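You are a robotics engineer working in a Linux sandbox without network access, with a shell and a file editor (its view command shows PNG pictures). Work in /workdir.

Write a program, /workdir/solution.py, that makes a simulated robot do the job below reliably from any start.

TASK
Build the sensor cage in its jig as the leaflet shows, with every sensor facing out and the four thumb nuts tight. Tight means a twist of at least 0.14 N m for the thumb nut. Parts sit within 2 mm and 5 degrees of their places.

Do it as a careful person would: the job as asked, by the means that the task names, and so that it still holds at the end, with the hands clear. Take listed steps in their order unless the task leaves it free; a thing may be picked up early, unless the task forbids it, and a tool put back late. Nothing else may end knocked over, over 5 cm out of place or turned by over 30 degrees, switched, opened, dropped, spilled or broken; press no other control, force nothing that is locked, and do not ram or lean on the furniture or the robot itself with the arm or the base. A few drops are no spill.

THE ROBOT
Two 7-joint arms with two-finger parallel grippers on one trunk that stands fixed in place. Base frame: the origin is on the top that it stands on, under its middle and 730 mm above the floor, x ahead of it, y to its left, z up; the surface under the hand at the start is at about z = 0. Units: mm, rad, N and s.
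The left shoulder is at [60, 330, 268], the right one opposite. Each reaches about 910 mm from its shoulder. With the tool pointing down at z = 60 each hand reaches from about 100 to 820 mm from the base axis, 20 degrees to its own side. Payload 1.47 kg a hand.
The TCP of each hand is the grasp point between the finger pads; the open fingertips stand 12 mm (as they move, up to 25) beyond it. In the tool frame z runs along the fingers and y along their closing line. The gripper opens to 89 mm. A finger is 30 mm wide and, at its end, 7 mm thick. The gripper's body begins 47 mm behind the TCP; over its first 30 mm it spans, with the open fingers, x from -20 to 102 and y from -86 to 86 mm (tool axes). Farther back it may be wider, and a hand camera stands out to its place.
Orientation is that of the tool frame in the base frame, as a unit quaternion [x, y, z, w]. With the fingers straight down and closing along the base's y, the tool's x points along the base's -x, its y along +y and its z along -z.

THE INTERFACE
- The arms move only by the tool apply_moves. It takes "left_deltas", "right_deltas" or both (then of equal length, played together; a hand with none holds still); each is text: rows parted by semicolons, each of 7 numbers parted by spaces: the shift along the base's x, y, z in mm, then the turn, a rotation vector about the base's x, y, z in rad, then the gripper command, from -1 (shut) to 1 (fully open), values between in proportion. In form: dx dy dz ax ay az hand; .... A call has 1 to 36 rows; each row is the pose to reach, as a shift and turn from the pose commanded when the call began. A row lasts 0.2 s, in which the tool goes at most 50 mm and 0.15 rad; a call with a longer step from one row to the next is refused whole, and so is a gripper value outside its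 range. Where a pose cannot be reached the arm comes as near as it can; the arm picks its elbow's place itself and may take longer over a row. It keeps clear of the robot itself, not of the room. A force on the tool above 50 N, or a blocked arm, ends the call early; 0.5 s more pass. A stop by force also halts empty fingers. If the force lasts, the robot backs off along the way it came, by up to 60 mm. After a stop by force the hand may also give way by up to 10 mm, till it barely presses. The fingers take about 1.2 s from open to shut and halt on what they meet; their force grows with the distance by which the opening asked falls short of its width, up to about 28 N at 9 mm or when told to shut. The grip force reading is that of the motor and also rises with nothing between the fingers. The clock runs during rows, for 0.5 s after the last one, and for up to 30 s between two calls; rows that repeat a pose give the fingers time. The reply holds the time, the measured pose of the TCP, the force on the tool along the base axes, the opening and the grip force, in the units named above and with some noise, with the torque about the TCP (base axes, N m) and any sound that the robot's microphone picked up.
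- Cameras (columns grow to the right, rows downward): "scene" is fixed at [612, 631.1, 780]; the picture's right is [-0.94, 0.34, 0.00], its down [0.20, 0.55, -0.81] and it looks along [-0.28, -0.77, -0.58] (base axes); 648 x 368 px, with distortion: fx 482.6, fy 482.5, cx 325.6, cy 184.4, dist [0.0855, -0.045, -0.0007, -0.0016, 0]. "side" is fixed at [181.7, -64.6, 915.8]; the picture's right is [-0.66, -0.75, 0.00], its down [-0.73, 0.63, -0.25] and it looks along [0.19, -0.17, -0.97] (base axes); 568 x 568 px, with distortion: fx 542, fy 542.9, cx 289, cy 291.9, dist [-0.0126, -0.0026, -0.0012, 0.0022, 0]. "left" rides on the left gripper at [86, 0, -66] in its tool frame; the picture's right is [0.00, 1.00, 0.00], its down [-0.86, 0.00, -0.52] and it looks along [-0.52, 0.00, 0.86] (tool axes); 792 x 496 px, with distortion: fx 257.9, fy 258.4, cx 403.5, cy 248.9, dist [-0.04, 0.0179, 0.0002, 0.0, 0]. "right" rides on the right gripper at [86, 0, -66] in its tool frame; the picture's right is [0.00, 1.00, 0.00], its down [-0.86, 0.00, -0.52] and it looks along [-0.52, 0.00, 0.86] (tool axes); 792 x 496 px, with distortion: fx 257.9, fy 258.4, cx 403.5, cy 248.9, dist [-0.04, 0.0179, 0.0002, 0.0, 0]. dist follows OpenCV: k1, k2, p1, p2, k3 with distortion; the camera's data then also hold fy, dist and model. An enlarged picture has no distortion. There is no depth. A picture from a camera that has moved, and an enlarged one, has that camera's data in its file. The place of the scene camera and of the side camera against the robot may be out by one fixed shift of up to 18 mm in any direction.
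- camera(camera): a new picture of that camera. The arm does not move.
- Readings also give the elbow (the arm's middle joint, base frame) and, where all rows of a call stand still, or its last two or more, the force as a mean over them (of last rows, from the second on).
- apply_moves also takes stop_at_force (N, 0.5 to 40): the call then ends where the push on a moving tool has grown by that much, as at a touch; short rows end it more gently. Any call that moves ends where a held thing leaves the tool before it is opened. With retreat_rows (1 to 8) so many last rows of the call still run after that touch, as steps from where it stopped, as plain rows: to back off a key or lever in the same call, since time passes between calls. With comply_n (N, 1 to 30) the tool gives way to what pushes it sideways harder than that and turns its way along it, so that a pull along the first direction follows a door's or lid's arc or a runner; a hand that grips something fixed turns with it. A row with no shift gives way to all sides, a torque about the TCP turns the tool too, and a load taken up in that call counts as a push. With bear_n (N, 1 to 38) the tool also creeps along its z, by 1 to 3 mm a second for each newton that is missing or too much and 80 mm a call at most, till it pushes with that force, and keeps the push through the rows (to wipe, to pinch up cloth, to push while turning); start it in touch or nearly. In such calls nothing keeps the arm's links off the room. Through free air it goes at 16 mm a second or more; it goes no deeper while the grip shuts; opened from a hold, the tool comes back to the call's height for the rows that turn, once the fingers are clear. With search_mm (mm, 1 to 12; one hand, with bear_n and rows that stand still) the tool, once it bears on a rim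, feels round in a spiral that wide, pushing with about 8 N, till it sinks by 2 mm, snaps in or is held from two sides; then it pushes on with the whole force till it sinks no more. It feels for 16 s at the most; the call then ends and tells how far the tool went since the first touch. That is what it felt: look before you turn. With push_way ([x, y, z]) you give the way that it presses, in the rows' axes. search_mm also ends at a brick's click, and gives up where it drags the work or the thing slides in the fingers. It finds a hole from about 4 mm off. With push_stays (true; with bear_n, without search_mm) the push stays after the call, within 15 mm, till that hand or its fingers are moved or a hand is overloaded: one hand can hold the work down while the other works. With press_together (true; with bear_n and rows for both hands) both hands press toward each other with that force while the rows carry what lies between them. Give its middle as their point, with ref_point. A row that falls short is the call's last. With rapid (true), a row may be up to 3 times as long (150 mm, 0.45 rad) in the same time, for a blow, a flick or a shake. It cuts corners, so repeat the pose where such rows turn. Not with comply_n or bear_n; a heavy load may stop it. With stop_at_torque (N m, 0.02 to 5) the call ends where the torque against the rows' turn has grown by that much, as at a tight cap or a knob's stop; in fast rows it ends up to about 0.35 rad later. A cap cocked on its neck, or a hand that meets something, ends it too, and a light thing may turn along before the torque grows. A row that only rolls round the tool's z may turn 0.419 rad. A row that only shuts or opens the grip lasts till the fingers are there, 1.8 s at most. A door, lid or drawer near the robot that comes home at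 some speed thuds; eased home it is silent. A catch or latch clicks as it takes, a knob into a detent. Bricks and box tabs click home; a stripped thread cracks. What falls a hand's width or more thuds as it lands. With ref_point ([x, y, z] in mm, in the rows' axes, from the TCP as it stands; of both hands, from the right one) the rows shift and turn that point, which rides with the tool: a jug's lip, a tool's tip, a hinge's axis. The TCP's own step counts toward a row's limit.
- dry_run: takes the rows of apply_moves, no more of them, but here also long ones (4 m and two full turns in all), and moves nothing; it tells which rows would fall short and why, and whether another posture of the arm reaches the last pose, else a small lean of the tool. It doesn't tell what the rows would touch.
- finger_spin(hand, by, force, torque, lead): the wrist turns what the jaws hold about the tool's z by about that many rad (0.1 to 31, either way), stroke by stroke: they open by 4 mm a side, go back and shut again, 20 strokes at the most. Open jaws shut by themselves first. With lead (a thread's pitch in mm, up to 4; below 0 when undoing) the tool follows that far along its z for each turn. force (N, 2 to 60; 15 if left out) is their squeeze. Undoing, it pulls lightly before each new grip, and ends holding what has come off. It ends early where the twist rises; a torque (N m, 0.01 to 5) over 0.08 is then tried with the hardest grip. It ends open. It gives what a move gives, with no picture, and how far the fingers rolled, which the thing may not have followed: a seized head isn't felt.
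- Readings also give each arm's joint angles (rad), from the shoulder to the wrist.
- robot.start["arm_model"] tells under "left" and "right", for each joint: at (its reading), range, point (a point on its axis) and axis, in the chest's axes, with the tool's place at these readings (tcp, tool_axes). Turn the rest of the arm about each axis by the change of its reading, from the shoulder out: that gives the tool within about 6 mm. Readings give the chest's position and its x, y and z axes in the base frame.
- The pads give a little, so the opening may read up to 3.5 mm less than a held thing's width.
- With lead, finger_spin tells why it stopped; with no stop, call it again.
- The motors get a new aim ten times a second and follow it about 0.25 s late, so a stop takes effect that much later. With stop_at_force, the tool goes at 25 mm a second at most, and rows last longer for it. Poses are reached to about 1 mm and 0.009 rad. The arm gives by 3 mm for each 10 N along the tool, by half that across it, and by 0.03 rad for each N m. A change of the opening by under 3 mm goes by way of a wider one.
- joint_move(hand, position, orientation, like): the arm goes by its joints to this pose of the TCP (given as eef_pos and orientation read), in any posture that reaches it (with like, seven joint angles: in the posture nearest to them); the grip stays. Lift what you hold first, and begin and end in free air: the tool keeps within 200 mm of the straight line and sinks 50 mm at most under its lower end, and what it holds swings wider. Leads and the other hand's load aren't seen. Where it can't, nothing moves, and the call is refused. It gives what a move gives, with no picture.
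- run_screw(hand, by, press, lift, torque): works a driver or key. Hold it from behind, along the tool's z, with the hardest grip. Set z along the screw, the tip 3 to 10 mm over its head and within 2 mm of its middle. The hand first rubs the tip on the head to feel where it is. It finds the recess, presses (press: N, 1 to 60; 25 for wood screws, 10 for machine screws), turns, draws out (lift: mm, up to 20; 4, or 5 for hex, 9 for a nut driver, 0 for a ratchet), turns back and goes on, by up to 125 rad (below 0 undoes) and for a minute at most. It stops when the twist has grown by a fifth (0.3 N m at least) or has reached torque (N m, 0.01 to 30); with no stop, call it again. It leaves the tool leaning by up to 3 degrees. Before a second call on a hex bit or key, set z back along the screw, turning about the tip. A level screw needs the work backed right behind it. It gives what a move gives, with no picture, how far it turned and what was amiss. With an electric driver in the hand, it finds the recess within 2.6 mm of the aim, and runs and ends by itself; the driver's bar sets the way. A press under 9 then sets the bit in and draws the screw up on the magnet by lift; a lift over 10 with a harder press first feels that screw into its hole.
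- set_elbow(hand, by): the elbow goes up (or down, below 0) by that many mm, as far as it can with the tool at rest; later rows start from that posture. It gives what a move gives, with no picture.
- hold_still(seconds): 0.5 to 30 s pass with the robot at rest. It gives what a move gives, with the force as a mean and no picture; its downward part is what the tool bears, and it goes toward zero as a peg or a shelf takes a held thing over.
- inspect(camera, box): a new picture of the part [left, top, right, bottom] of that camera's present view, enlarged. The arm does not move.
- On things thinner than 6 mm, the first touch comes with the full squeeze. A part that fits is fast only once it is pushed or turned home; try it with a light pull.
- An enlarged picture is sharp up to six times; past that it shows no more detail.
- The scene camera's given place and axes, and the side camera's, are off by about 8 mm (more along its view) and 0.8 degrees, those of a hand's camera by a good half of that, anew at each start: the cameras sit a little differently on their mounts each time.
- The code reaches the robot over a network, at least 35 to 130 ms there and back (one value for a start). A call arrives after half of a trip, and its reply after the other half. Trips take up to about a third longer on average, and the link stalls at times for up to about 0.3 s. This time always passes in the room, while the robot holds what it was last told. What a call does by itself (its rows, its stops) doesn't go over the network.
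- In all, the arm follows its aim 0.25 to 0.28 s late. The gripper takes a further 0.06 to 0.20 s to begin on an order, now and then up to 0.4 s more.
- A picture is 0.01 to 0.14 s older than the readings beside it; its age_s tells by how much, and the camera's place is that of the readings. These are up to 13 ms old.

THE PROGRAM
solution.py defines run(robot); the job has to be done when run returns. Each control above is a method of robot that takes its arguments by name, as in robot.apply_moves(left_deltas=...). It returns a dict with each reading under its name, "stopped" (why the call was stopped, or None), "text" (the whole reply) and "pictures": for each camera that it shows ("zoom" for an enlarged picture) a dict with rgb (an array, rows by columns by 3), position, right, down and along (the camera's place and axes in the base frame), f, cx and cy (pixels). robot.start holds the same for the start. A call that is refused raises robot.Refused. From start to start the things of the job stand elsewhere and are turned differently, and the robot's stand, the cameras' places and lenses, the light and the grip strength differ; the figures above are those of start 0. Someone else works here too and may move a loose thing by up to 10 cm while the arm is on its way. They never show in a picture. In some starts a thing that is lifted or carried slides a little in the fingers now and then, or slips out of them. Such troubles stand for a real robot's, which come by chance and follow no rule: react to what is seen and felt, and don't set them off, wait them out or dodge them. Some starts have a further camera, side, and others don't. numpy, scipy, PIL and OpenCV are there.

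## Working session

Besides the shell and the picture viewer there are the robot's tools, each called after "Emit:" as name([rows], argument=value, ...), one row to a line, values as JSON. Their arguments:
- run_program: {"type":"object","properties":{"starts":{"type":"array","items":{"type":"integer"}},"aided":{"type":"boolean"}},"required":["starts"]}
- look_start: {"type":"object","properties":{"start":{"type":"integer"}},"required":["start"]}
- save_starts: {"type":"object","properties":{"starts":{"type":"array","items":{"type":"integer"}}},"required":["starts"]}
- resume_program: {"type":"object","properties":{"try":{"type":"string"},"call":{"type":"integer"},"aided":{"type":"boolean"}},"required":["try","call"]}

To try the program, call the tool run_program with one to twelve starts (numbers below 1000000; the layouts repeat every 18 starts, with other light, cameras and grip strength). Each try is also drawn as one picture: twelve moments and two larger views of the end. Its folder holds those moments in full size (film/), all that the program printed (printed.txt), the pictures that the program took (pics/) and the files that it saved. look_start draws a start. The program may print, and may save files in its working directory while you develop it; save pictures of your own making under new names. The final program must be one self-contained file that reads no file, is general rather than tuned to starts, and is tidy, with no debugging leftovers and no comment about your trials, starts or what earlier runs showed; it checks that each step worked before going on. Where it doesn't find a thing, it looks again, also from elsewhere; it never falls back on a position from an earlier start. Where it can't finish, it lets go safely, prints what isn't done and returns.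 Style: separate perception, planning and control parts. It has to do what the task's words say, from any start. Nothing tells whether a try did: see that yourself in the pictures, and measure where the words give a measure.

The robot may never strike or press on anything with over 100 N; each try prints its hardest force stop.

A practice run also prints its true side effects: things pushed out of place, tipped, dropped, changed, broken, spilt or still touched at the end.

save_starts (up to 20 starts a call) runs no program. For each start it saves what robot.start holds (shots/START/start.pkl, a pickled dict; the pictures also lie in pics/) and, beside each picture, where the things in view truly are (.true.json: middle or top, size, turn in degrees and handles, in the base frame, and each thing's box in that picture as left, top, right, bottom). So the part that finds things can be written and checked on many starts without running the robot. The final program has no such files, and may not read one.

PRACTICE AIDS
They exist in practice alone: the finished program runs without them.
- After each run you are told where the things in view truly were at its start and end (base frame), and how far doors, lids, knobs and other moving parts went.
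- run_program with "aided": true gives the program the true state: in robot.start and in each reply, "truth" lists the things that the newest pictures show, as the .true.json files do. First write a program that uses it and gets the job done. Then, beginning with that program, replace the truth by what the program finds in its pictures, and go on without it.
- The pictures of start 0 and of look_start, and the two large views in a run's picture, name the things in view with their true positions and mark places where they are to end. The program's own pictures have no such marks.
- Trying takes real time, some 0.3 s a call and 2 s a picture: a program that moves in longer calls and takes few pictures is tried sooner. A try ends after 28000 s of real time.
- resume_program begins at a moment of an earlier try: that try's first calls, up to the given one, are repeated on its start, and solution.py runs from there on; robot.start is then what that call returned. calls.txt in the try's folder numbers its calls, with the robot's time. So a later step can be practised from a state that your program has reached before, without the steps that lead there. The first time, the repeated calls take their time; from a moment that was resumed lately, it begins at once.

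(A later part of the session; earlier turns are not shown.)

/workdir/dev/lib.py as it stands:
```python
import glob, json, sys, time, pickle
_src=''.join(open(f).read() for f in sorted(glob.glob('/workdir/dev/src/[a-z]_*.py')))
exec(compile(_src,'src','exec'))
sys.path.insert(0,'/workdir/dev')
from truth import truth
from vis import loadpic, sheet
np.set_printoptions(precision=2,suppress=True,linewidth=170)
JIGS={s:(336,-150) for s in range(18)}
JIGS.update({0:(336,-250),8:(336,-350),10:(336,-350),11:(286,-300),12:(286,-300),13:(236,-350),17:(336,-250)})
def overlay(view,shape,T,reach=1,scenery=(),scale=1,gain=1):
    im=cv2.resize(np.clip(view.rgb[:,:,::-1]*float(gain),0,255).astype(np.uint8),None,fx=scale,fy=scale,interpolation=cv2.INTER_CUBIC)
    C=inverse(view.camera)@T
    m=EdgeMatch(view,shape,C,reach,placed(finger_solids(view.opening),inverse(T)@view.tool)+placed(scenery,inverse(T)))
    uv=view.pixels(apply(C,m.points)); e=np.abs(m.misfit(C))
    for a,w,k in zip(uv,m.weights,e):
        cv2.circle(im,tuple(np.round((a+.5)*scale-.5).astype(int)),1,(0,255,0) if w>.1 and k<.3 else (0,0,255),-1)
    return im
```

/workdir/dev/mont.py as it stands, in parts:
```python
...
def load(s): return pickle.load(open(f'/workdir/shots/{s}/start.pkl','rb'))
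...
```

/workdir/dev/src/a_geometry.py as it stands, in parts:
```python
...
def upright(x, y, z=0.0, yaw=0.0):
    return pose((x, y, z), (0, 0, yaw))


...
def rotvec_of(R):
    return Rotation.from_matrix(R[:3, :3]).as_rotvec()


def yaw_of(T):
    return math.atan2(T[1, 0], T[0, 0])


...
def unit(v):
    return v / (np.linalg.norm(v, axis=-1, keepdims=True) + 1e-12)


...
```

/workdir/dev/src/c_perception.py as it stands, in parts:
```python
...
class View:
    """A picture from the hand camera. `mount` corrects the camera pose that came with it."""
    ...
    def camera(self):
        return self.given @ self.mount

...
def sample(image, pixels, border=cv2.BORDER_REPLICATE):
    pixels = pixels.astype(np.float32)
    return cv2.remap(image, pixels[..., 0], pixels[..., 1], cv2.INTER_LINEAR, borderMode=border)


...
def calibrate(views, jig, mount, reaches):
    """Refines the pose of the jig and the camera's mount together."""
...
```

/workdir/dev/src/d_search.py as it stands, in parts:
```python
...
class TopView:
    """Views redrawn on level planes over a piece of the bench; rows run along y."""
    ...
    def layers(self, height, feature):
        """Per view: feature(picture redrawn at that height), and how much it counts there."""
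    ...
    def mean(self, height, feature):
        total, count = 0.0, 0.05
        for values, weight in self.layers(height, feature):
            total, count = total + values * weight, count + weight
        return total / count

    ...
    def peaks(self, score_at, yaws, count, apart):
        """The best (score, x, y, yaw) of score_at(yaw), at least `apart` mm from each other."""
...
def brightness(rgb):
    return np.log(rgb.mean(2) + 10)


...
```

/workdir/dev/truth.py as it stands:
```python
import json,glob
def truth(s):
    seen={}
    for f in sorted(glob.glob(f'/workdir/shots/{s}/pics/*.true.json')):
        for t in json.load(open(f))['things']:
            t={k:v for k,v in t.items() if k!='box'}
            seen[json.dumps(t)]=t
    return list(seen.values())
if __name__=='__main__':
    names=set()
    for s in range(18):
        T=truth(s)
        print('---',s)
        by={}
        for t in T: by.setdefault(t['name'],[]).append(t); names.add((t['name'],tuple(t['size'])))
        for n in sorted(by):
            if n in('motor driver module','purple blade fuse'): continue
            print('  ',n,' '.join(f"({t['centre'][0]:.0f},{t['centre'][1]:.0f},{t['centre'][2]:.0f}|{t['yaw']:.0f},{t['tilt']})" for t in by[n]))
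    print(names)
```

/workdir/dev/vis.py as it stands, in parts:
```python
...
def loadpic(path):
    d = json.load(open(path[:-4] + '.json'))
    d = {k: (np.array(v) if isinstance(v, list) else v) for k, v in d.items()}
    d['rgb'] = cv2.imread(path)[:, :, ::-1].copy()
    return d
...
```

```bash
cd /workdir; ls runs/002_start4/pics/*.png runs/003_start4/pics/*.png | tr '\n' ' '; cat dev/m.py; python dev/truth.py | head -150
```

```text
runs/002_start4/pics/000_left.png runs/002_start4/pics/000_right.png runs/002_start4/pics/000_scene.png runs/002_start4/pics/000_side.png runs/002_start4/pics/004_right.png runs/002_start4/pics/005_zoom.png runs/002_start4/pics/006_zoom.png runs/002_start4/pics/007_zoom.png runs/002_start4/pics/008_zoom.png runs/002_start4/pics/009_zoom.png runs/003_start4/pics/000_left.png runs/003_start4/pics/000_right.png runs/003_start4/pics/000_scene.png runs/003_start4/pics/000_side.png runs/003_start4/pics/004_right.png runs/003_start4/pics/005_zoom.png runs/003_start4/pics/006_zoom.png runs/003_start4/pics/007_zoom.png runs/003_start4/pics/008_zoom.png runs/003_start4/pics/010_right.png runs/003_start4/pics/011_zoom.png runs/003_start4/pics/012_zoom.png runs/003_start4/pics/013_zoom.png runs/003_start4/pics/015_right.png runs/003_start4/pics/016_zoom.png runs/003_start4/pics/017_zoom.png runs/003_start4/pics/018_zoom.png runs/003_start4/pics/021_right.png runs/003_start4/pics/022_zoom.png runs/003_start4/pics/023_zoom.png runs/003_start4/pics/024_zoom.png runs/003_start4/pics/027_right.png runs/003_start4/pics/028_zoom.png runs/003_start4/pics/029_zoom.png runs/003_start4/pics/032_right.png runs/003_start4/pics/033_zoom.png runs/003_start4/pics/035_right.png runs/003_start4/pics/036_zoom.png runs/003_start4/pics/037_zoom.png runs/003_start4/pics/041_right.png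 runs/003_start4/pics/042_zoom.png runs/003_start4/pics/044_right.png runs/003_start4/pics/045_zoom.png #!/usr/bin/env python3
# usage: m.py cols scale files...
import sys,cv2,numpy as np,os
cols=int(sys.argv[1]); sc=float(sys.argv[2]); T=[]
for f in sys.argv[3:]:
    im=cv2.imread(f)
    if sc!=1: im=cv2.resize(im,None,fx=sc,fy=sc,interpolation=cv2.INTER_AREA)
    cv2.putText(im,os.path.basename(f)[:-4],(5,16),0,0.5,(0,255,255),1)
    T.append(im)
h=max(t.shape[0] for t in T); w=max(t.shape[1] for t in T)
T=[np.pad(t,((0,h-t.shape[0]),(0,w-t.shape[1]),(0,0))) for t in T]
while len(T)%cols: T.append(np.zeros_like(T[0]))
cv2.imwrite('/workdir/dev/v.png',np.vstack([np.hstack(T[i:i+cols]) for i in range(0,len(T),cols)]))
--- 0
   corner post (353,-25,46|-93,0) (350,-72,46|-93,0) (405,-27,46|-93,0) (402,-75,46|-93,0)
   peg board (330,-47,12|-93,0)
   sensor panel (432,-389,41|-103,2) (468,-397,41|-103,2) (503,-405,41|-103,2) (538,-413,41|-103,2)
   slip ring panel (168,-457,17|148,0)
   thumb nut (303,-63,15|-73,7) (482,-214,6|-40,0) (309,-406,6|-105,0) (240,-229,6|71,0)
--- 1
   corner post (446,41,46|-100,0) (438,-6,46|-100,0) (498,32,46|-100,0) (489,-15,46|-100,0)
   peg board (421,21,12|-100,0)
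   sensor panel (268,-352,41|-102,2) (303,-359,41|-102,2) (338,-367,41|-102,2) (373,-374,41|-102,2)
   slip ring panel (160,-117,17|-127,0)
   tape measure (516,-435,33|-170,1)
   thumb nut (491,-134,6|-54,0) (401,-244,6|123,0) (107,-6,6|-5,0) (196,3,6|-80,0)
--- 2
   corner post (386,80,46|-92,0) (384,32,46|-92,0) (438,77,46|-92,0) (436,29,46|-92,0)
   panel rack (341,-375,10|-105,0)
   peg board (363,56,12|-92,0)
   sensor panel (286,-360,41|-105,2) (321,-369,41|-105,2) (356,-378,41|-105,2) (390,-388,41|-105,2)
   slip ring panel (185,-357,17|173,0)
   tape measure (516,-435,33|-170,1)
   thumb nut (266,23,14|-105,0) (468,-102,6|115,0) (445,-29,6|-85,0) (475,-277,6|-133,0)
--- 3
   corner post (358,49,46|-90,0) (358,1,46|-90,0) (410,49,46|-90,0) (410,1,46|-90,0)
   peg board (336,25,12|-90,0)
   sensor panel (305,-405,41|-64,2) (337,-389,41|-64,2) (369,-373,41|-64,2) (402,-357,41|-64,2)
   slip ring panel (479,-172,17|-158,0)
   thumb nut (181,-30,6|-53,0) (217,-150,6|-177,0) (258,1,14|171,0) (476,51,6|-92,0)
--- 4
   cage base (336,-150,52|-90,0)
   corner post (307,34,46|-85,0) (311,-14,46|-85,0) (359,38,46|-85,0) (363,-10,46|-85,0)
   panel rack (467,-312,10|-110,0)
   sensor panel (413,-292,41|-110,2) (447,-304,41|-110,2) (481,-317,41|-110,2) (515,-329,41|-110,2)
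   slip ring panel (246,-350,17|-96,0)
   tape measure (516,-435,33|-170,1)
   thumb nut (231,-138,6|-45,0) (304,-252,6|-82,0) (206,92,6|-110,0) (150,-265,6|-156,0)
--- 5
   corner post (355,39,46|-100,0) (346,-9,46|-100,0) (406,29,46|-100,0) (398,-18,46|-100,0)
   insulating tape (636,130,10|165,0)
   panel rack (370,-318,10|-89,0)
   sensor panel (312,-319,41|-89,2) (348,-318,41|-89,2) (384,-318,41|-89,2) (420,-317,41|-89,2)
   slip ring panel (171,-224,17|-15,0)
   tape measure (516,-435,33|-170,1)
   thumb nut (443,-226,6|146,0) (520,-165,6|173,0) (459,-19,6|-145,0) (174,-39,6|133,0)
--- 6
   corner post (388,60,46|-105,0) (375,13,46|-105,0) (438,46,46|-105,0) (426,0,46|-105,0)
   gyro module (407,242,15|-90,0)
   sensor panel (321,-312,41|-92,2) (357,-313,41|-92,2) (393,-315,41|-92,2) (429,-316,41|-92,2)
   slip ring panel (197,-377,17|-86,0)
   thumb nut (437,-120,6|3,0) (503,-219,6|33,0) (496,-166,6|-37,0) (353,85,14|-136,0)
--- 7
   corner post (320,46,46|-67,0) (339,2,46|-67,0) (368,67,46|-67,0) (387,22,46|-67,0)
   panel rack (448,-302,10|-93,0)
   peg board (309,16,12|-67,0)
   sensor panel (391,-300,41|-93,2) (427,-301,41|-93,2) (463,-303,41|-93,2) (499,-305,41|-93,2)
   slip ring panel (269,-355,17|164,0)
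   tape measure (516,-435,33|-170,1)
   thumb nut (232,-234,6|153,0) (170,51,6|85,0) (161,-117,6|0,0) (451,58,6|147,0)
--- 8
   cage base (336,-350,52|-90,0)
   corner post (420,-146,46|-97,0) (414,-194,46|-97,0) (471,-152,46|-97,0) (466,-200,46|-97,0)
   gyro module (407,42,15|-90,0)
   sensor panel (327,-563,41|-83,2) (362,-558,41|-83,2) (398,-554,41|-83,2) (434,-549,41|-83,2)
   slip ring panel (167,-468,17|-167,0)
   thumb nut (474,-303,6|66,0) (214,-350,6|-106,0) (227,-208,6|157,0) (472,-258,6|-152,0)
--- 9
   corner post (460,21,46|-89,0) (461,-27,46|-89,0) (512,22,46|-89,0) (513,-26,46|-89,0)
   peg board (439,-3,12|-89,0)
   sensor panel (418,-301,41|-95,2) (454,-305,41|-95,2) (490,-308,41|-95,2) (526,-312,41|-95,2)
   slip ring panel (168,-228,17|0,0)
   thumb nut (361,84,6|-159,0) (268,-317,6|-69,0) (303,60,6|37,0) (231,-17,6|111,0)
--- 10
   corner post (462,-183,46|-90,0) (461,-231,46|-90,0) (514,-183,46|-90,0) (513,-231,46|-90,0)
   gyro module (407,42,15|-90,0)
   sensor panel (413,-530,41|-94,2) (449,-532,41|-94,2) (485,-534,41|-94,2) (521,-537,41|-94,2)
   slip ring panel (145,-462,17|-130,0)
   thumb nut (288,-487,6|-178,0) (520,-56,6|80,0) (189,-314,6|100,0) (252,-398,6|24,0)
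--- 11
   corner post (204,-104,46|-67,0) (223,-149,46|-67,0) (252,-84,46|-67,0) (270,-129,46|-67,0)
   gyro module (357,92,15|-90,0)
   sensor panel (282,-508,41|-86,2) (318,-506,41|-86,2) (354,-504,41|-86,2) (390,-501,41|-86,2)
   slip ring panel (99,-449,17|178,0)
   thumb nut (349,-144,6|98,0) (388,-57,6|-18,0) (398,-263,6|-64,0) (364,-416,6|121,0)
--- 12
   corner post (273,-108,46|-93,0) (270,-156,46|-93,0) (324,-111,46|-93,0) (322,-159,46|-93,0)
   panel rack (321,-543,10|-88,0)
   sensor panel (264,-545,41|-88,2) (300,-544,41|-88,2) (336,-542,41|-88,2) (372,-541,41|-88,2)
   slip ring panel (109,-465,17|148,0)
   tape measure (466,-585,33|-170,1)
   thumb nut (433,-125,6|-81,0) (182,-39,6|-151,0) (403,-337,6|-2,0) (135,-219,6|86,0)
--- 13
   cage leaflet (593,-338,133|-91,0)
   corner post (220,-169,46|-71,0) (235,-214,46|-71,0) (269,-152,46|-71,0) (284,-198,46|-71,0)
   panel rack (389,-478,10|-96,0)
   sensor panel (332,-472,41|-96,2) (368,-476,41|-96,2) (404,-480,41|-96,2) (440,-484,41|-96,2)
   slip ring panel (6,-526,17|-130,0)
   tape measure (416,-635,33|-170,1)
   thumb nut (366,-350,6|-20,0) (31,-238,6|-100,0) (427,-224,6|168,0) (362,-188,6|-126,0)
--- 14
   corner post (344,26,46|-93,0) (342,-22,46|-93,0) (396,23,46|-93,0) (394,-25,46|-93,0)
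   insulating tape (616,-430,10|110,0)
   panel rack (434,-341,10|-88,0)
   sensor panel (377,-343,41|-88,2) (413,-342,41|-88,2) (449,-340,41|-88,2) (485,-339,41|-88,2)
   slip ring panel (274,-335,17|-79,0)
   tape measure (516,-435,33|-170,1)
   thumb nut (177,-141,6|47,0) (259,42,14|-2,0) (480,-161,6|128,0) (303,94,6|-26,0)
--- 15
   corner post (323,55,46|-88,0) (325,7,46|-88,0) (375,57,46|-88,0) (377,9,46|-88,0)
   insulating tape (636,130,10|165,0)
   sensor panel (386,-320,41|-93,2) (422,-322,41|-93,2) (458,-324,41|-93,2) (494,-325,41|-93,2)
   slip ring panel (150,-176,17|44,0)
   thumb nut (500,-29,6|100,0) (491,61,6|26,0) (466,-127,6|102,0) (440,-73,6|-73,0)
--- 16
   corner post (448,78,46|-88,0) (449,30,46|-88,0) (500,80,46|-88,0) (501,32,46|-88,0)
   panel rack (457,-295,10|-86,0)
   peg board (427,54,12|-88,0)
   sensor panel (400,-299,41|-86,2) (436,-297,41|-86,2) (471,-294,41|-86,2) (507,-292,41|-86,2)
   slip ring panel (200,-390,17|-58,0)
   tape measure (516,-435,33|-170,1)
   thumb nut (289,-14,6|152,0) (343,-275,6|-180,0) (177,-24,6|149,0) (151,-138,6|122,0)
--- 17
   corner post (412,-37,46|-89,0) (413,-85,46|-89,0) (464,-36,46|-89,0) (465,-84,46|-89,0)
   peg board (390,-61,12|-89,0)
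   sensor panel (402,-427,41|-93,2) (438,-429,41|-93,2) (474,-431,41|-93,2) (510,-433,41|-93,2)
   slip ring panel (168,-456,17|122,0)
   tape measure (516,-535,33|-170,1)
   thumb nut (444,-261,6|75,0) (246,8,6|-64,0) (192,-57,6|-103,0) (518,-327,6|-97,0)
{('sensor panel', (79.0, 7.0, 70.0)), ('peg board', (96.0, 204.0, 24.0)), ('purple blade fuse', (5.0, 19.0, 19.0)), ('cage base', (110.0, 110.0, 87.0)), ('tape measure', (72.0, 32.0, 67.0)), ('panel rack', (104.0, 140.0, 20.0)), ('slip ring panel', (106.0, 106.0, 34.0)), ('gyro module', (21.0, 16.0, 10.0)), ('thumb nut', (20.0, 19.0, 12.0)), ('insulating tape', (62.0, 62.0, 19.0)), ('motor driver module', (21.0, 16.0, 21.0)), ('corner post', (15.0, 15.0, 76.0)), ('cage leaflet', (420.0, 193.0, 265.0))}
```

```bash
cd /workdir; P=runs/002_start4/pics; python dev/m.py 2 1 $P/005_zoom.png $P/006_zoom.png $P/007_zoom.png $P/008_zoom.png $P/009_zoom.png $P/004_right.png
```

```text
(no output)
```

View /workdir/dev/v.png

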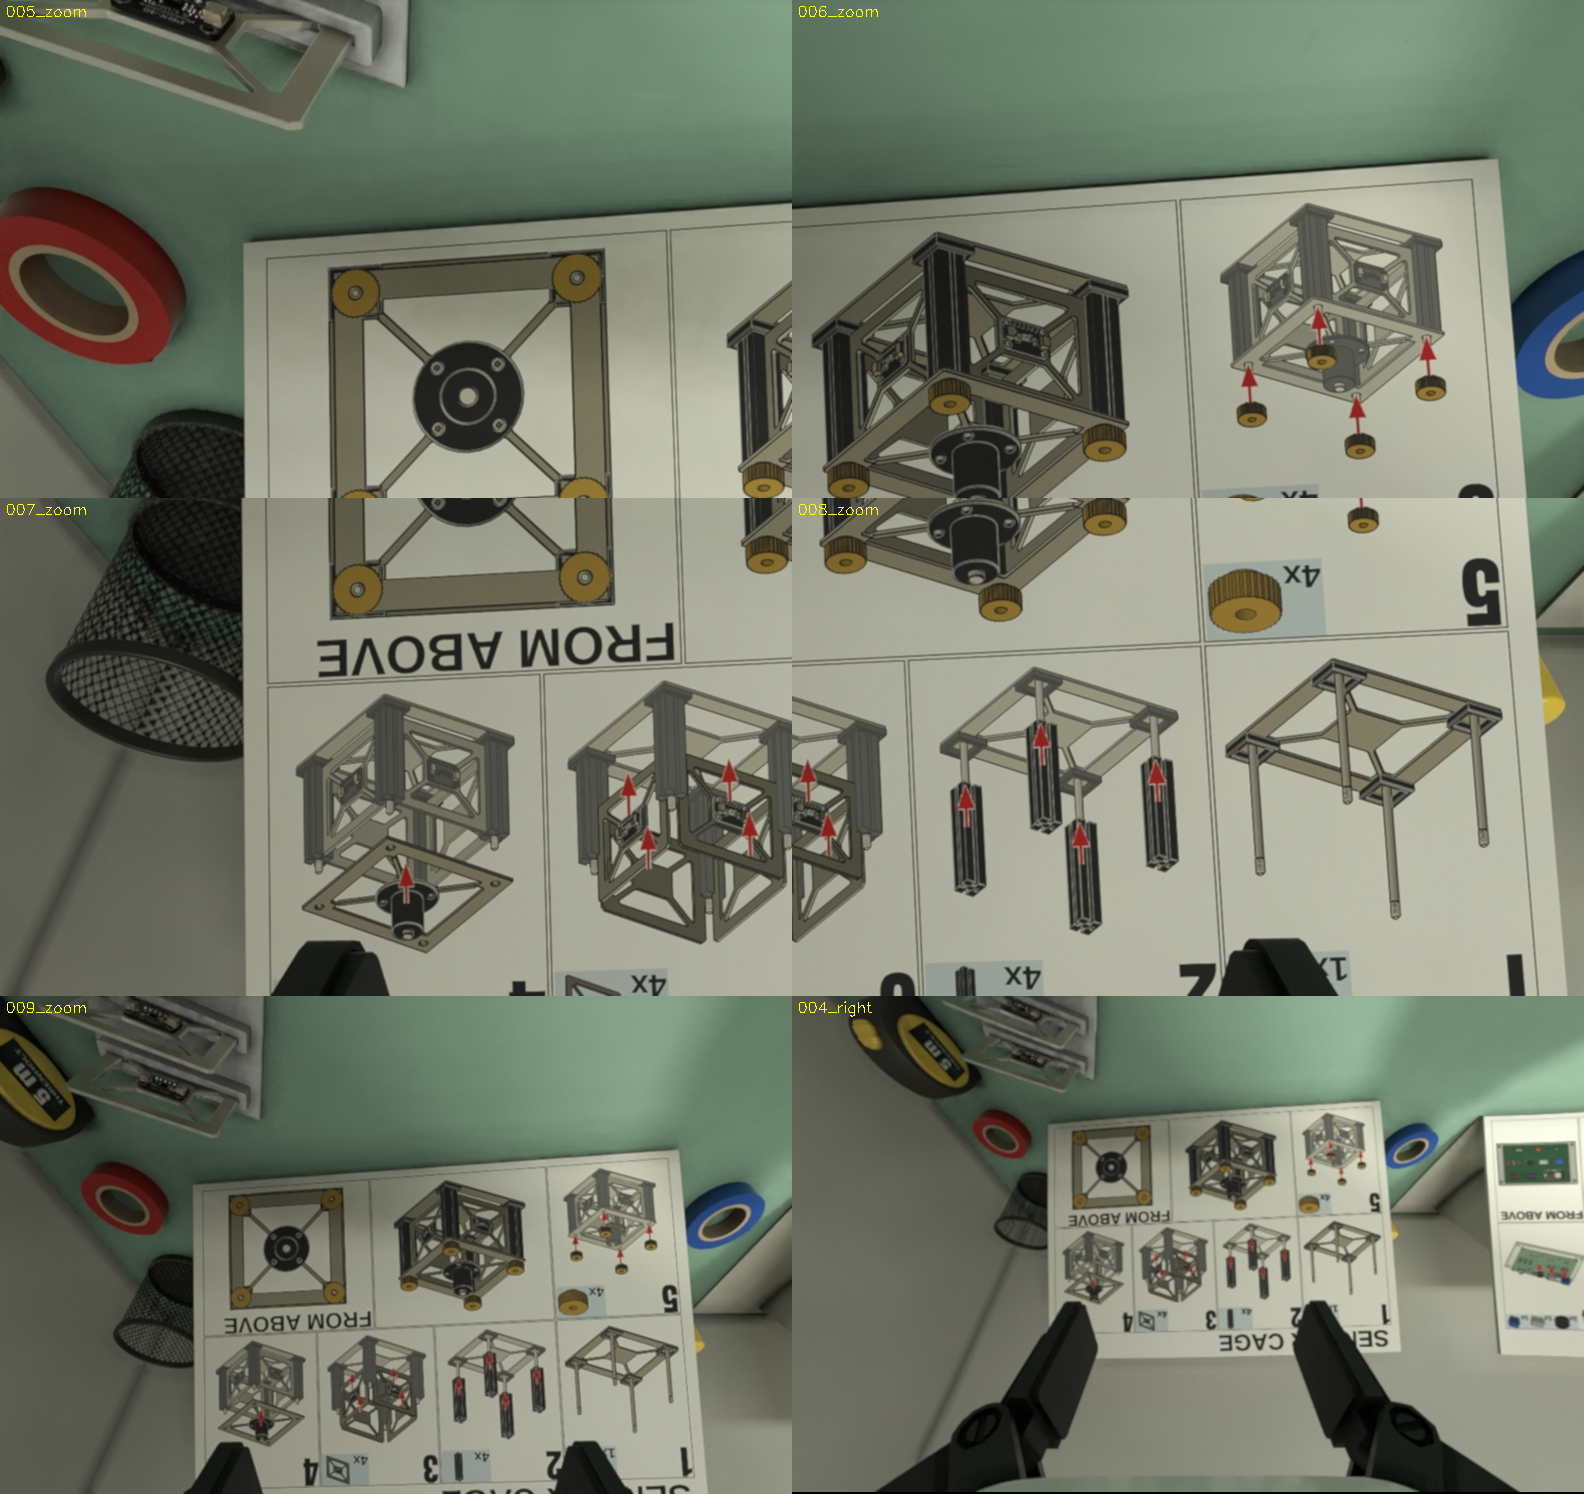

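```bash
cd /workdir/dev; cat > t4.py <<'E'
from lib import *
import pickle
out={}
for s in (0,1,2,3,22,23,24,26,27,10,29):
    fs=sorted(glob.glob(f'/workdir/runs/008_start{s}/pics/*right.png'))[1:]
    t0=time.time()
    V=[View(loadpic(f),4.5,np.eye(4)) for f in fs]
    J=JIGS[s%18]
    jig=upright(J[0]+3,J[1]-3,0,0.02)
    jig,mount,sup=calibrate(V[:4],jig,np.eye(4),[8,6,4,3,2,1.5])
    print(s,'jig',jig[:2,3]-J,round(math.degrees(yaw_of(jig)),2),'mount',mount[:3,3],np.degrees(rotvec_of(mount)),round(sup,2),round(time.time()-t0,1))
    out[s]=(jig,mount)
pickle.dump(out,open('cal008.pkl','wb'))
E
python t4.py
```

```text
0 jig [0.   0.94] -0.17 mount [ 0.08  2.83 -0.12] [ 0.19 -0.17 -0.13] 0.84 1.4
1 jig [ 0.46 -0.2 ] -0.15 mount [ -2.25   4.13 -10.18] [-0.39 -0.1  -0.22] 0.82 1.1
2 jig [-0.55  0.17] 0.12 mount [-0.83  2.68 -3.46] [-0.46  0.24 -0.41] 0.84 1.3
3 jig [ 1.37 -2.79] 0.42 mount [-2.09 -5.66  1.52] [-0.38 -0.05  0.03] 0.45 1.3
22 jig [-0.15  0.27] 0.04 mount [ 1.1  -3.32  9.44] [ 0.27  0.1  -0.34] 0.82 1.3
23 jig [-0.52  0.06] -0.15 mount [ 0.92 -1.22 -7.19] [-0.11 -0.31 -0.12] 0.83 1.3
24 jig [-0.23  0.34] 0.11 mount [-1.31  2.66 -3.93] [-0.15  0.01 -0.4 ] 0.81 1.4
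26 jig [0.14 0.14] 0.04 mount [-3.85 -1.21  1.65] [-0.17 -0.29  0.28] 0.83 1.4
27 jig [0.66 0.13] -0.07 mount [ 0.21  0.08 -2.4 ] [-0.1   0.44  0.53] 0.83 1.3
10 jig [-0.39  0.08] 0.23 mount [2.64 5.46 2.03] [-0.16 -0.11  0.24] 0.76 1.0
29 jig [0.11 0.21] -0.02 mount [-0.04  1.32  2.12] [-0.09  0.17  0.21] 0.84 1.0
```

```bash
cd /workdir/dev; cat > t5.py <<'E'
from lib import *
import pickle
cal=pickle.load(open('cal008.pkl','rb'))
def near(T,name,x,y):
    c=[t for t in T if t['name']==name]
    if not c: return -1
    return min(math.hypot(t['centre'][0]-x,t['centre'][1]-y) for t in c)
for s in (0,1,2,22,23,24,26,27,10,29):
    fs=sorted(glob.glob(f'/workdir/runs/008_start{s}/pics/*right.png'))[1:]
    jig,mount=cal[s]
    V=[View(loadpic(f),4.5,mount) for f in fs]
    T=truth(s%18)
    pan=[t for t in T if t['name']=='sensor panel']
    T.append(dict(name='rack',centre=np.mean([t['centre'] for t in pan],0)))
    t0=time.time()
    top=TopView(V,jig[:2,3]-(330,330),jig[:2,3]+(260,330),1.5)
    print('==',s)
    for name,f,n in (('corner post',search_posts,6),('slip ring panel',search_lid,2),('rack',search_rack,2),('thumb nut',search_nuts,7)):
        r=f(top,n)
        print('  ',name,*[f'[{a:.2f} d{near(T,name,x,y):.0f}]' for a,x,y,w in r],round(time.time()-t0,1))
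E
python t5.py
```

```text
== 0
   corner post [1.05 d6] [1.05 d8] [1.03 d5] [1.01 d5] [0.86 d337] [0.82 d41] 1.3
   slip ring panel [0.65 d2] [0.13 d445] 3.7
   rack [0.65 d2] [0.42 d38] 10.8
   thumb nut [0.83 d1] [0.83 d2] [0.64 d1] [0.31 d2] [0.22 d86] [0.20 d128] [0.19 d56] 12.1
== 1
   corner post [1.10 d5] [1.10 d5] [1.08 d5] [1.08 d5] [0.89 d364] [0.86 d367] 1.3
   slip ring panel [0.69 d2] [0.11 d315] 3.5
   rack [0.70 d2] [0.42 d38] 9.3
   thumb nut [0.88 d1] [0.86 d1] [0.77 d1] [0.75 d1] [0.29 d150] [0.24 d16] [0.19 d113] 10.4
== 2
   corner post [1.07 d1] [1.06 d5] [1.06 d8] [1.04 d7] [0.95 d402] [0.91 d409] 1.4
   slip ring panel [0.66 d0] [0.11 d479] 3.7
   rack [0.66 d3] [0.47 d37] 11.0
   thumb nut [0.86 d1] [0.70 d1] [0.69 d2] [0.37 d2] [0.18 d309] [0.18 d196] [0.17 d86] 12.5
== 22
   corner post [1.07 d5] [1.06 d6] [1.06 d9] [1.03 d7] [0.73 d296] [0.73 d18] 1.3
   slip ring panel [0.70 d1] [0.15 d364] 3.7
   rack [0.66 d1] [0.38 d206] 10.5
   thumb nut [0.86 d0] [0.78 d0] [0.75 d1] [0.72 d2] [0.27 d14] [0.18 d94] [0.18 d154] 11.8
== 23
   corner post [1.07 d6] [1.07 d4] [1.04 d5] [1.04 d6] [0.87 d299] [0.82 d298] 1.4
   slip ring panel [0.70 d1] [0.09 d293] 3.9
   rack [0.71 d2] [0.44 d38] 11.0
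   thumb nut [0.87 d2] [0.86 d1] [0.82 d2] [0.74 d2] [0.19 d120] [0.19 d73] [0.17 d153] 12.5
== 24
   corner post [0.93 d317] [0.87 d11] [0.86 d10] [0.86 d318] [0.79 d206] [0.78 d343] 1.3
   slip ring panel [0.64 d1] [0.13 d559] 3.7
   rack [0.75 d3] [0.42 d38] 10.8
   thumb nut [0.88 d1] [0.85 d2] [0.63 d1] [0.62 d1] [0.49 d67] [0.45 d110] [0.18 d109] 12.1
== 26
   corner post [1.05 d1] [1.02 d2] [0.98 d2] [0.98 d3] [0.94 d171] [0.80 d154] 1.4
   slip ring panel [0.63 d1] [0.13 d510] 3.9
   rack [0.56 d3] [0.30 d222] 11.4
   thumb nut [0.86 d1] [0.84 d1] [0.84 d1] [0.67 d1] [0.32 d243] [0.30 d173] [0.23 d313] 13.0
== 27
   corner post [1.08 d5] [1.06 d7] [1.04 d5] [0.98 d7] [0.66 d274] [0.63 d277] 1.1
   slip ring panel [0.67 d1] [0.16 d377] 3.2
   rack [0.68 d1] [0.39 d40] 9.7
   thumb nut [0.91 d1] [0.80 d1] [0.75 d1] [0.72 d1] [0.19 d167] [0.18 d127] [0.18 d15] 11.0
== 10
   corner post [1.07 d0] [1.02 d1] [1.02 d2] [1.00 d3] [0.67 d162] [0.57 d389] 1.4
   slip ring panel [0.49 d2] [0.10 d450] 3.1
   rack [0.56 d1] [0.31 d40] 9.5
   thumb nut [0.82 d0] [0.81 d1] [0.79 d0] [0.70 d2] [0.22 d37] [0.20 d157] [0.19 d126] 10.9
== 29
   corner post [1.07 d2] [1.05 d5] [1.03 d6] [1.01 d3] [0.98 d292] [0.94 d284] 1.2
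   slip ring panel [0.50 d1] [0.16 d496] 3.6
   rack [0.64 d3] [0.35 d196] 10.5
   thumb nut [0.86 d1] [0.83 d1] [0.74 d0] [0.67 d0] [0.38 d165] [0.35 d175] [0.21 d142] 11.9
```

```bash
cd /workdir/dev; cat > t6.py <<'E'
from lib import *
import pickle
cal=pickle.load(open('cal008.pkl','rb'))
def search_posts(top, count):
    scores=[]
    for height in np.linspace(BOARD_TOP + 8, BOARD_TOP + POST_HEIGHT - 6, 4):
        total,n=0,0.05
        for view,(image,weight) in zip(top.views,top.layers(height,lambda rgb: cv2.blur(brightness(rgb),(3,3)))):
            across=unit(np.dstack([view.camera[1,3]-top.y,top.x-view.camera[0,3]]))/top.cell
            cells=np.dstack([top.x-top.low[0],top.y-top.low[1]])/top.cell
            a,b,c,d=(sample(image,cells+k*across) for k in (-14,-5,5,14))
            total=total+weight*np.clip(np.minimum(a,d)-np.maximum(b,c),0,0.6)/0.6; n=n+weight
        scores.append(total/n)
    score=(np.min(scores,0)+np.mean(scores,0))/2
    return top.peaks(lambda yaw: score,[0],count,25)
def near(T,name,x,y):
    c=[t for t in T if t['name']==name]
    if not c: return -1
    return min(math.hypot(t['centre'][0]-x,t['centre'][1]-y) for t in c)
for s in (0,1,2,22,23,24,26,27,10,29):
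    fs=sorted(glob.glob(f'/workdir/runs/008_start{s}/pics/*right.png'))[1:]
    jig,mount=cal[s]
    V=[View(loadpic(f),4.5,mount) for f in fs]
    T=truth(s%18)
    t0=time.time()
    top=TopView(V,jig[:2,3]-(330,330),jig[:2,3]+(260,330),1.5)
    r=search_posts(top,7)
    print(s,*[f'[{a:.2f} d{near(T,"corner post",x,y):.0f}]' for a,x,y,w in r],round(time.time()-t0,1))
E
python t6.py; python m.py 2 1 ../runs/008_start24/pics/*right.png
```

```text
0 [0.92 d5] [0.84 d5] [0.79 d3] [0.44 d5] [0.35 d26] [0.35 d34] [0.34 d231] 1.9
1 [0.81 d6] [0.81 d1] [0.55 d7] [0.51 d22] [0.50 d8] [0.29 d251] [0.28 d192] 1.7
2 [0.79 d7] [0.66 d4] [0.52 d10] [0.45 d17] [0.28 d33] [0.24 d22] [0.22 d412] 1.6
22 [0.77 d4] [0.76 d6] [0.76 d9] [0.73 d6] [0.44 d22] [0.31 d34] [0.30 d36] 1.3
23 [0.80 d5] [0.79 d4] [0.79 d6] [0.75 d6] [0.30 d21] [0.30 d300] [0.26 d170] 1.5
24 [0.42 d282] [0.41 d8] [0.40 d355] [0.38 d12] [0.36 d37] [0.34 d312] [0.30 d344] 1.6
26 [0.85 d2] [0.79 d3] [0.77 d3] [0.72 d2] [0.41 d127] [0.35 d192] [0.33 d31] 1.6
27 [0.97 d5] [0.72 d1] [0.70 d2] [0.53 d8] [0.29 d25] [0.25 d37] [0.25 d42] 1.9
10 [0.76 d3] [0.73 d1] [0.73 d1] [0.65 d3] [0.37 d118] [0.31 d171] [0.30 d36] 1.5
29 [0.90 d3] [0.89 d3] [0.75 d4] [0.72 d3] [0.41 d283] [0.37 d300] [0.32 d32] 1.7
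```

View /workdir/dev/v.png

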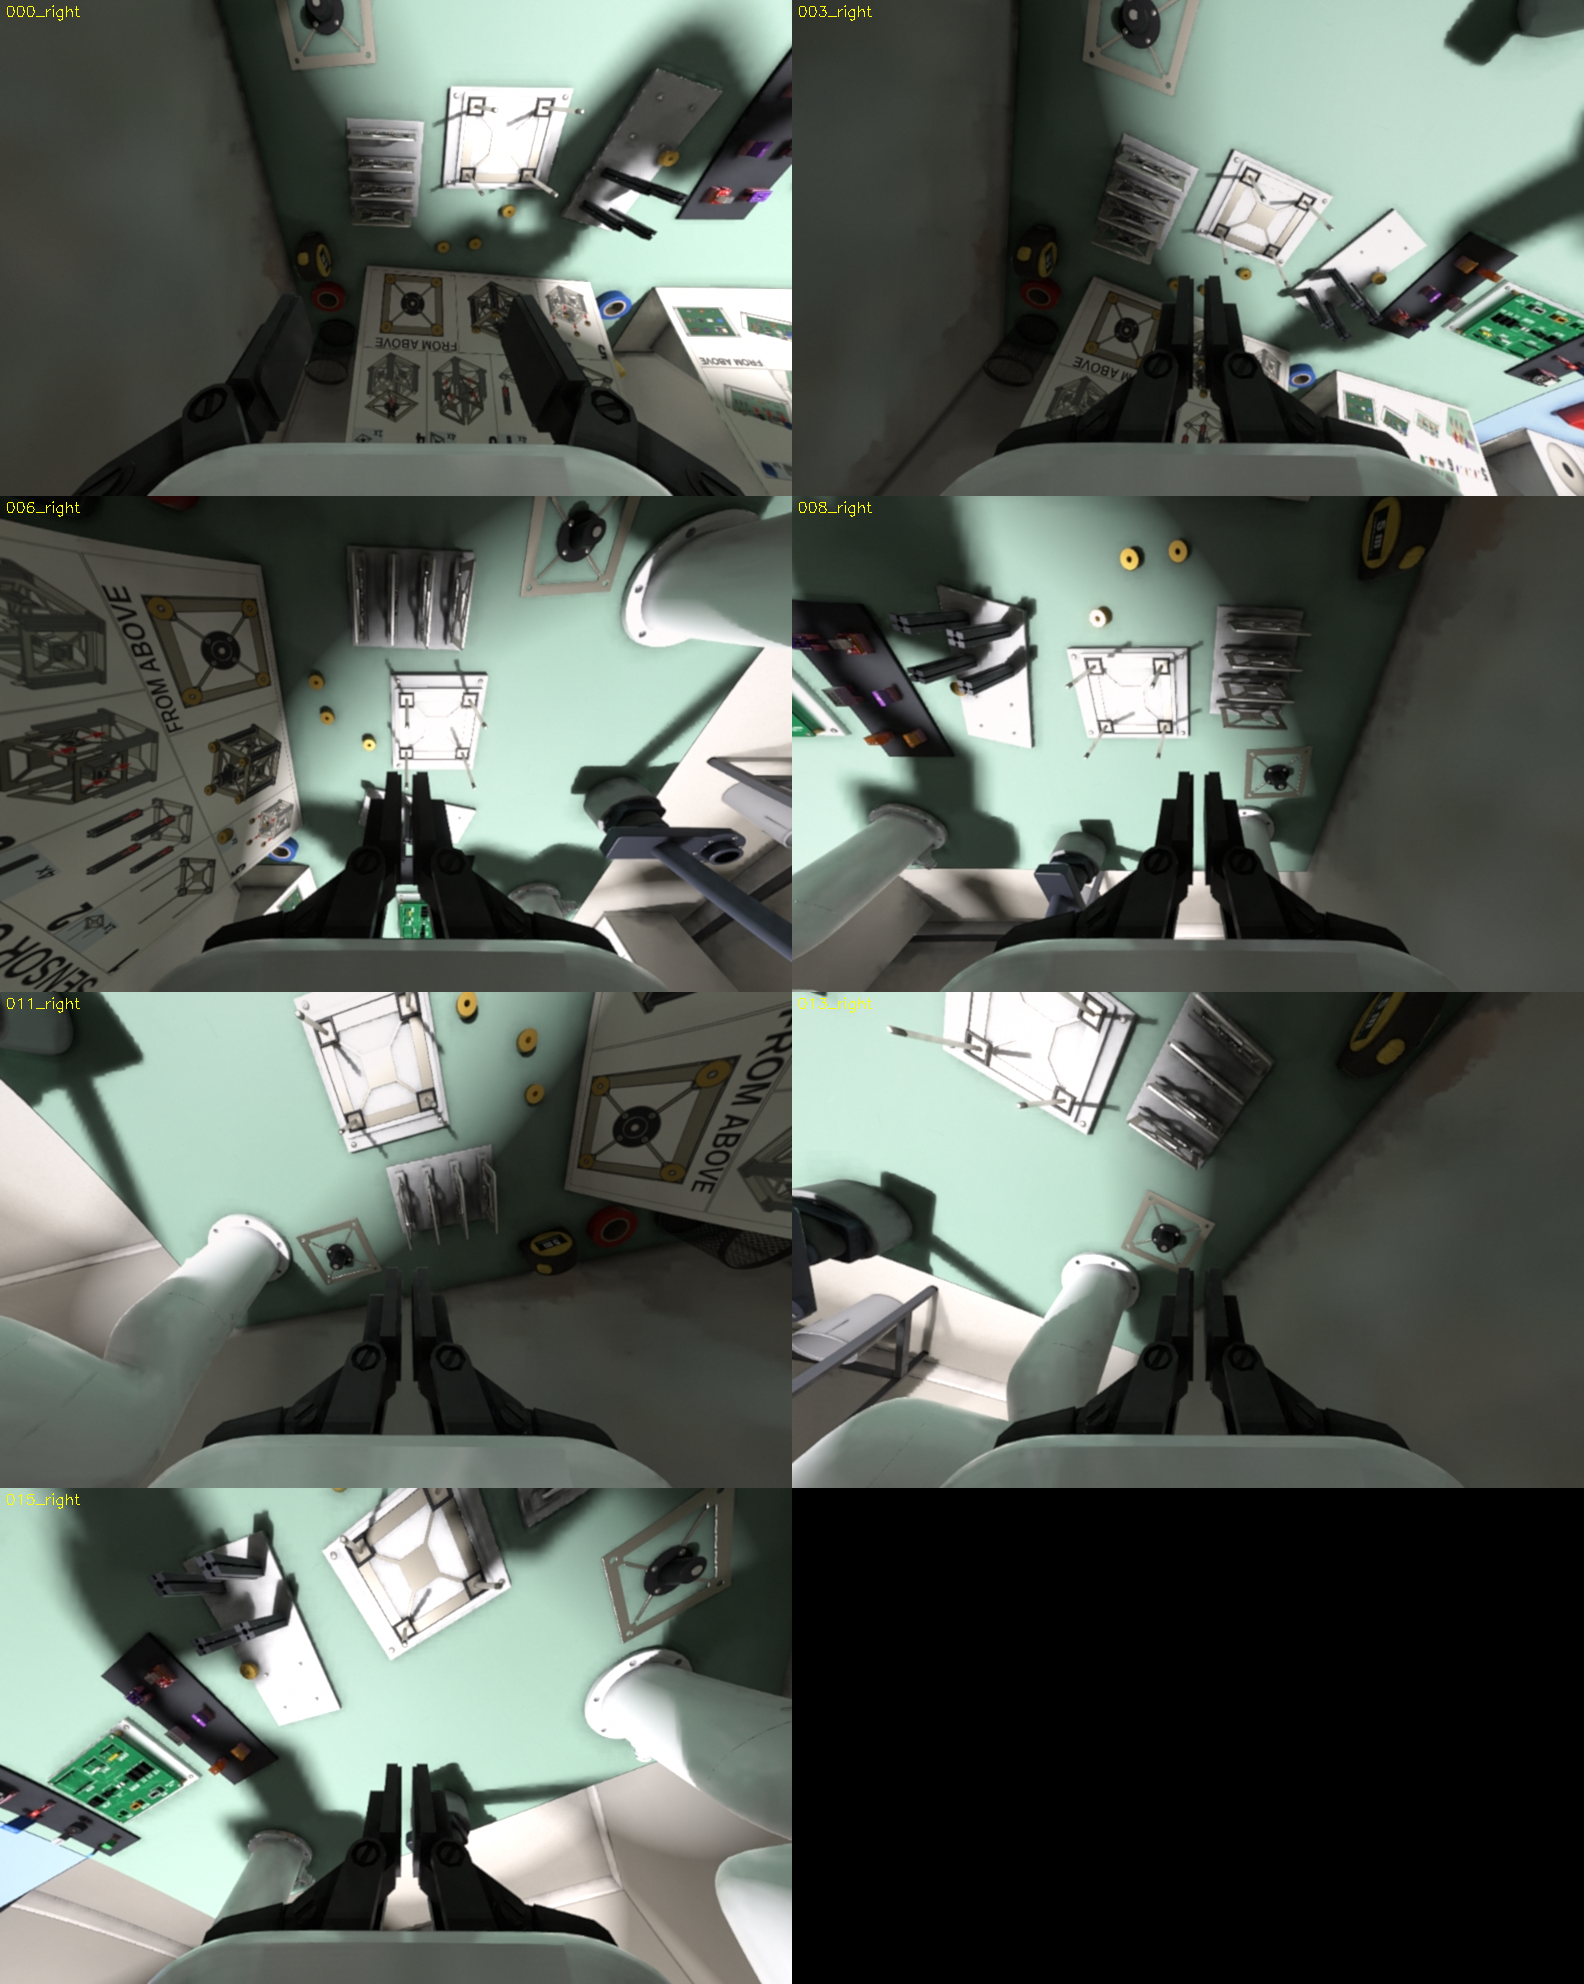

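```bash
cd /workdir; P=runs/003_start4/pics; python dev/m.py 3 0.62 $P/006_zoom.png $P/016_zoom.png $P/017_zoom.png $P/022_zoom.png $P/023_zoom.png $P/028_zoom.png $P/029_zoom.png $P/033_zoom.png $P/036_zoom.png $P/037_zoom.png $P/042_zoom.png $P/045_zoom.png
```

```text
(no output)
```

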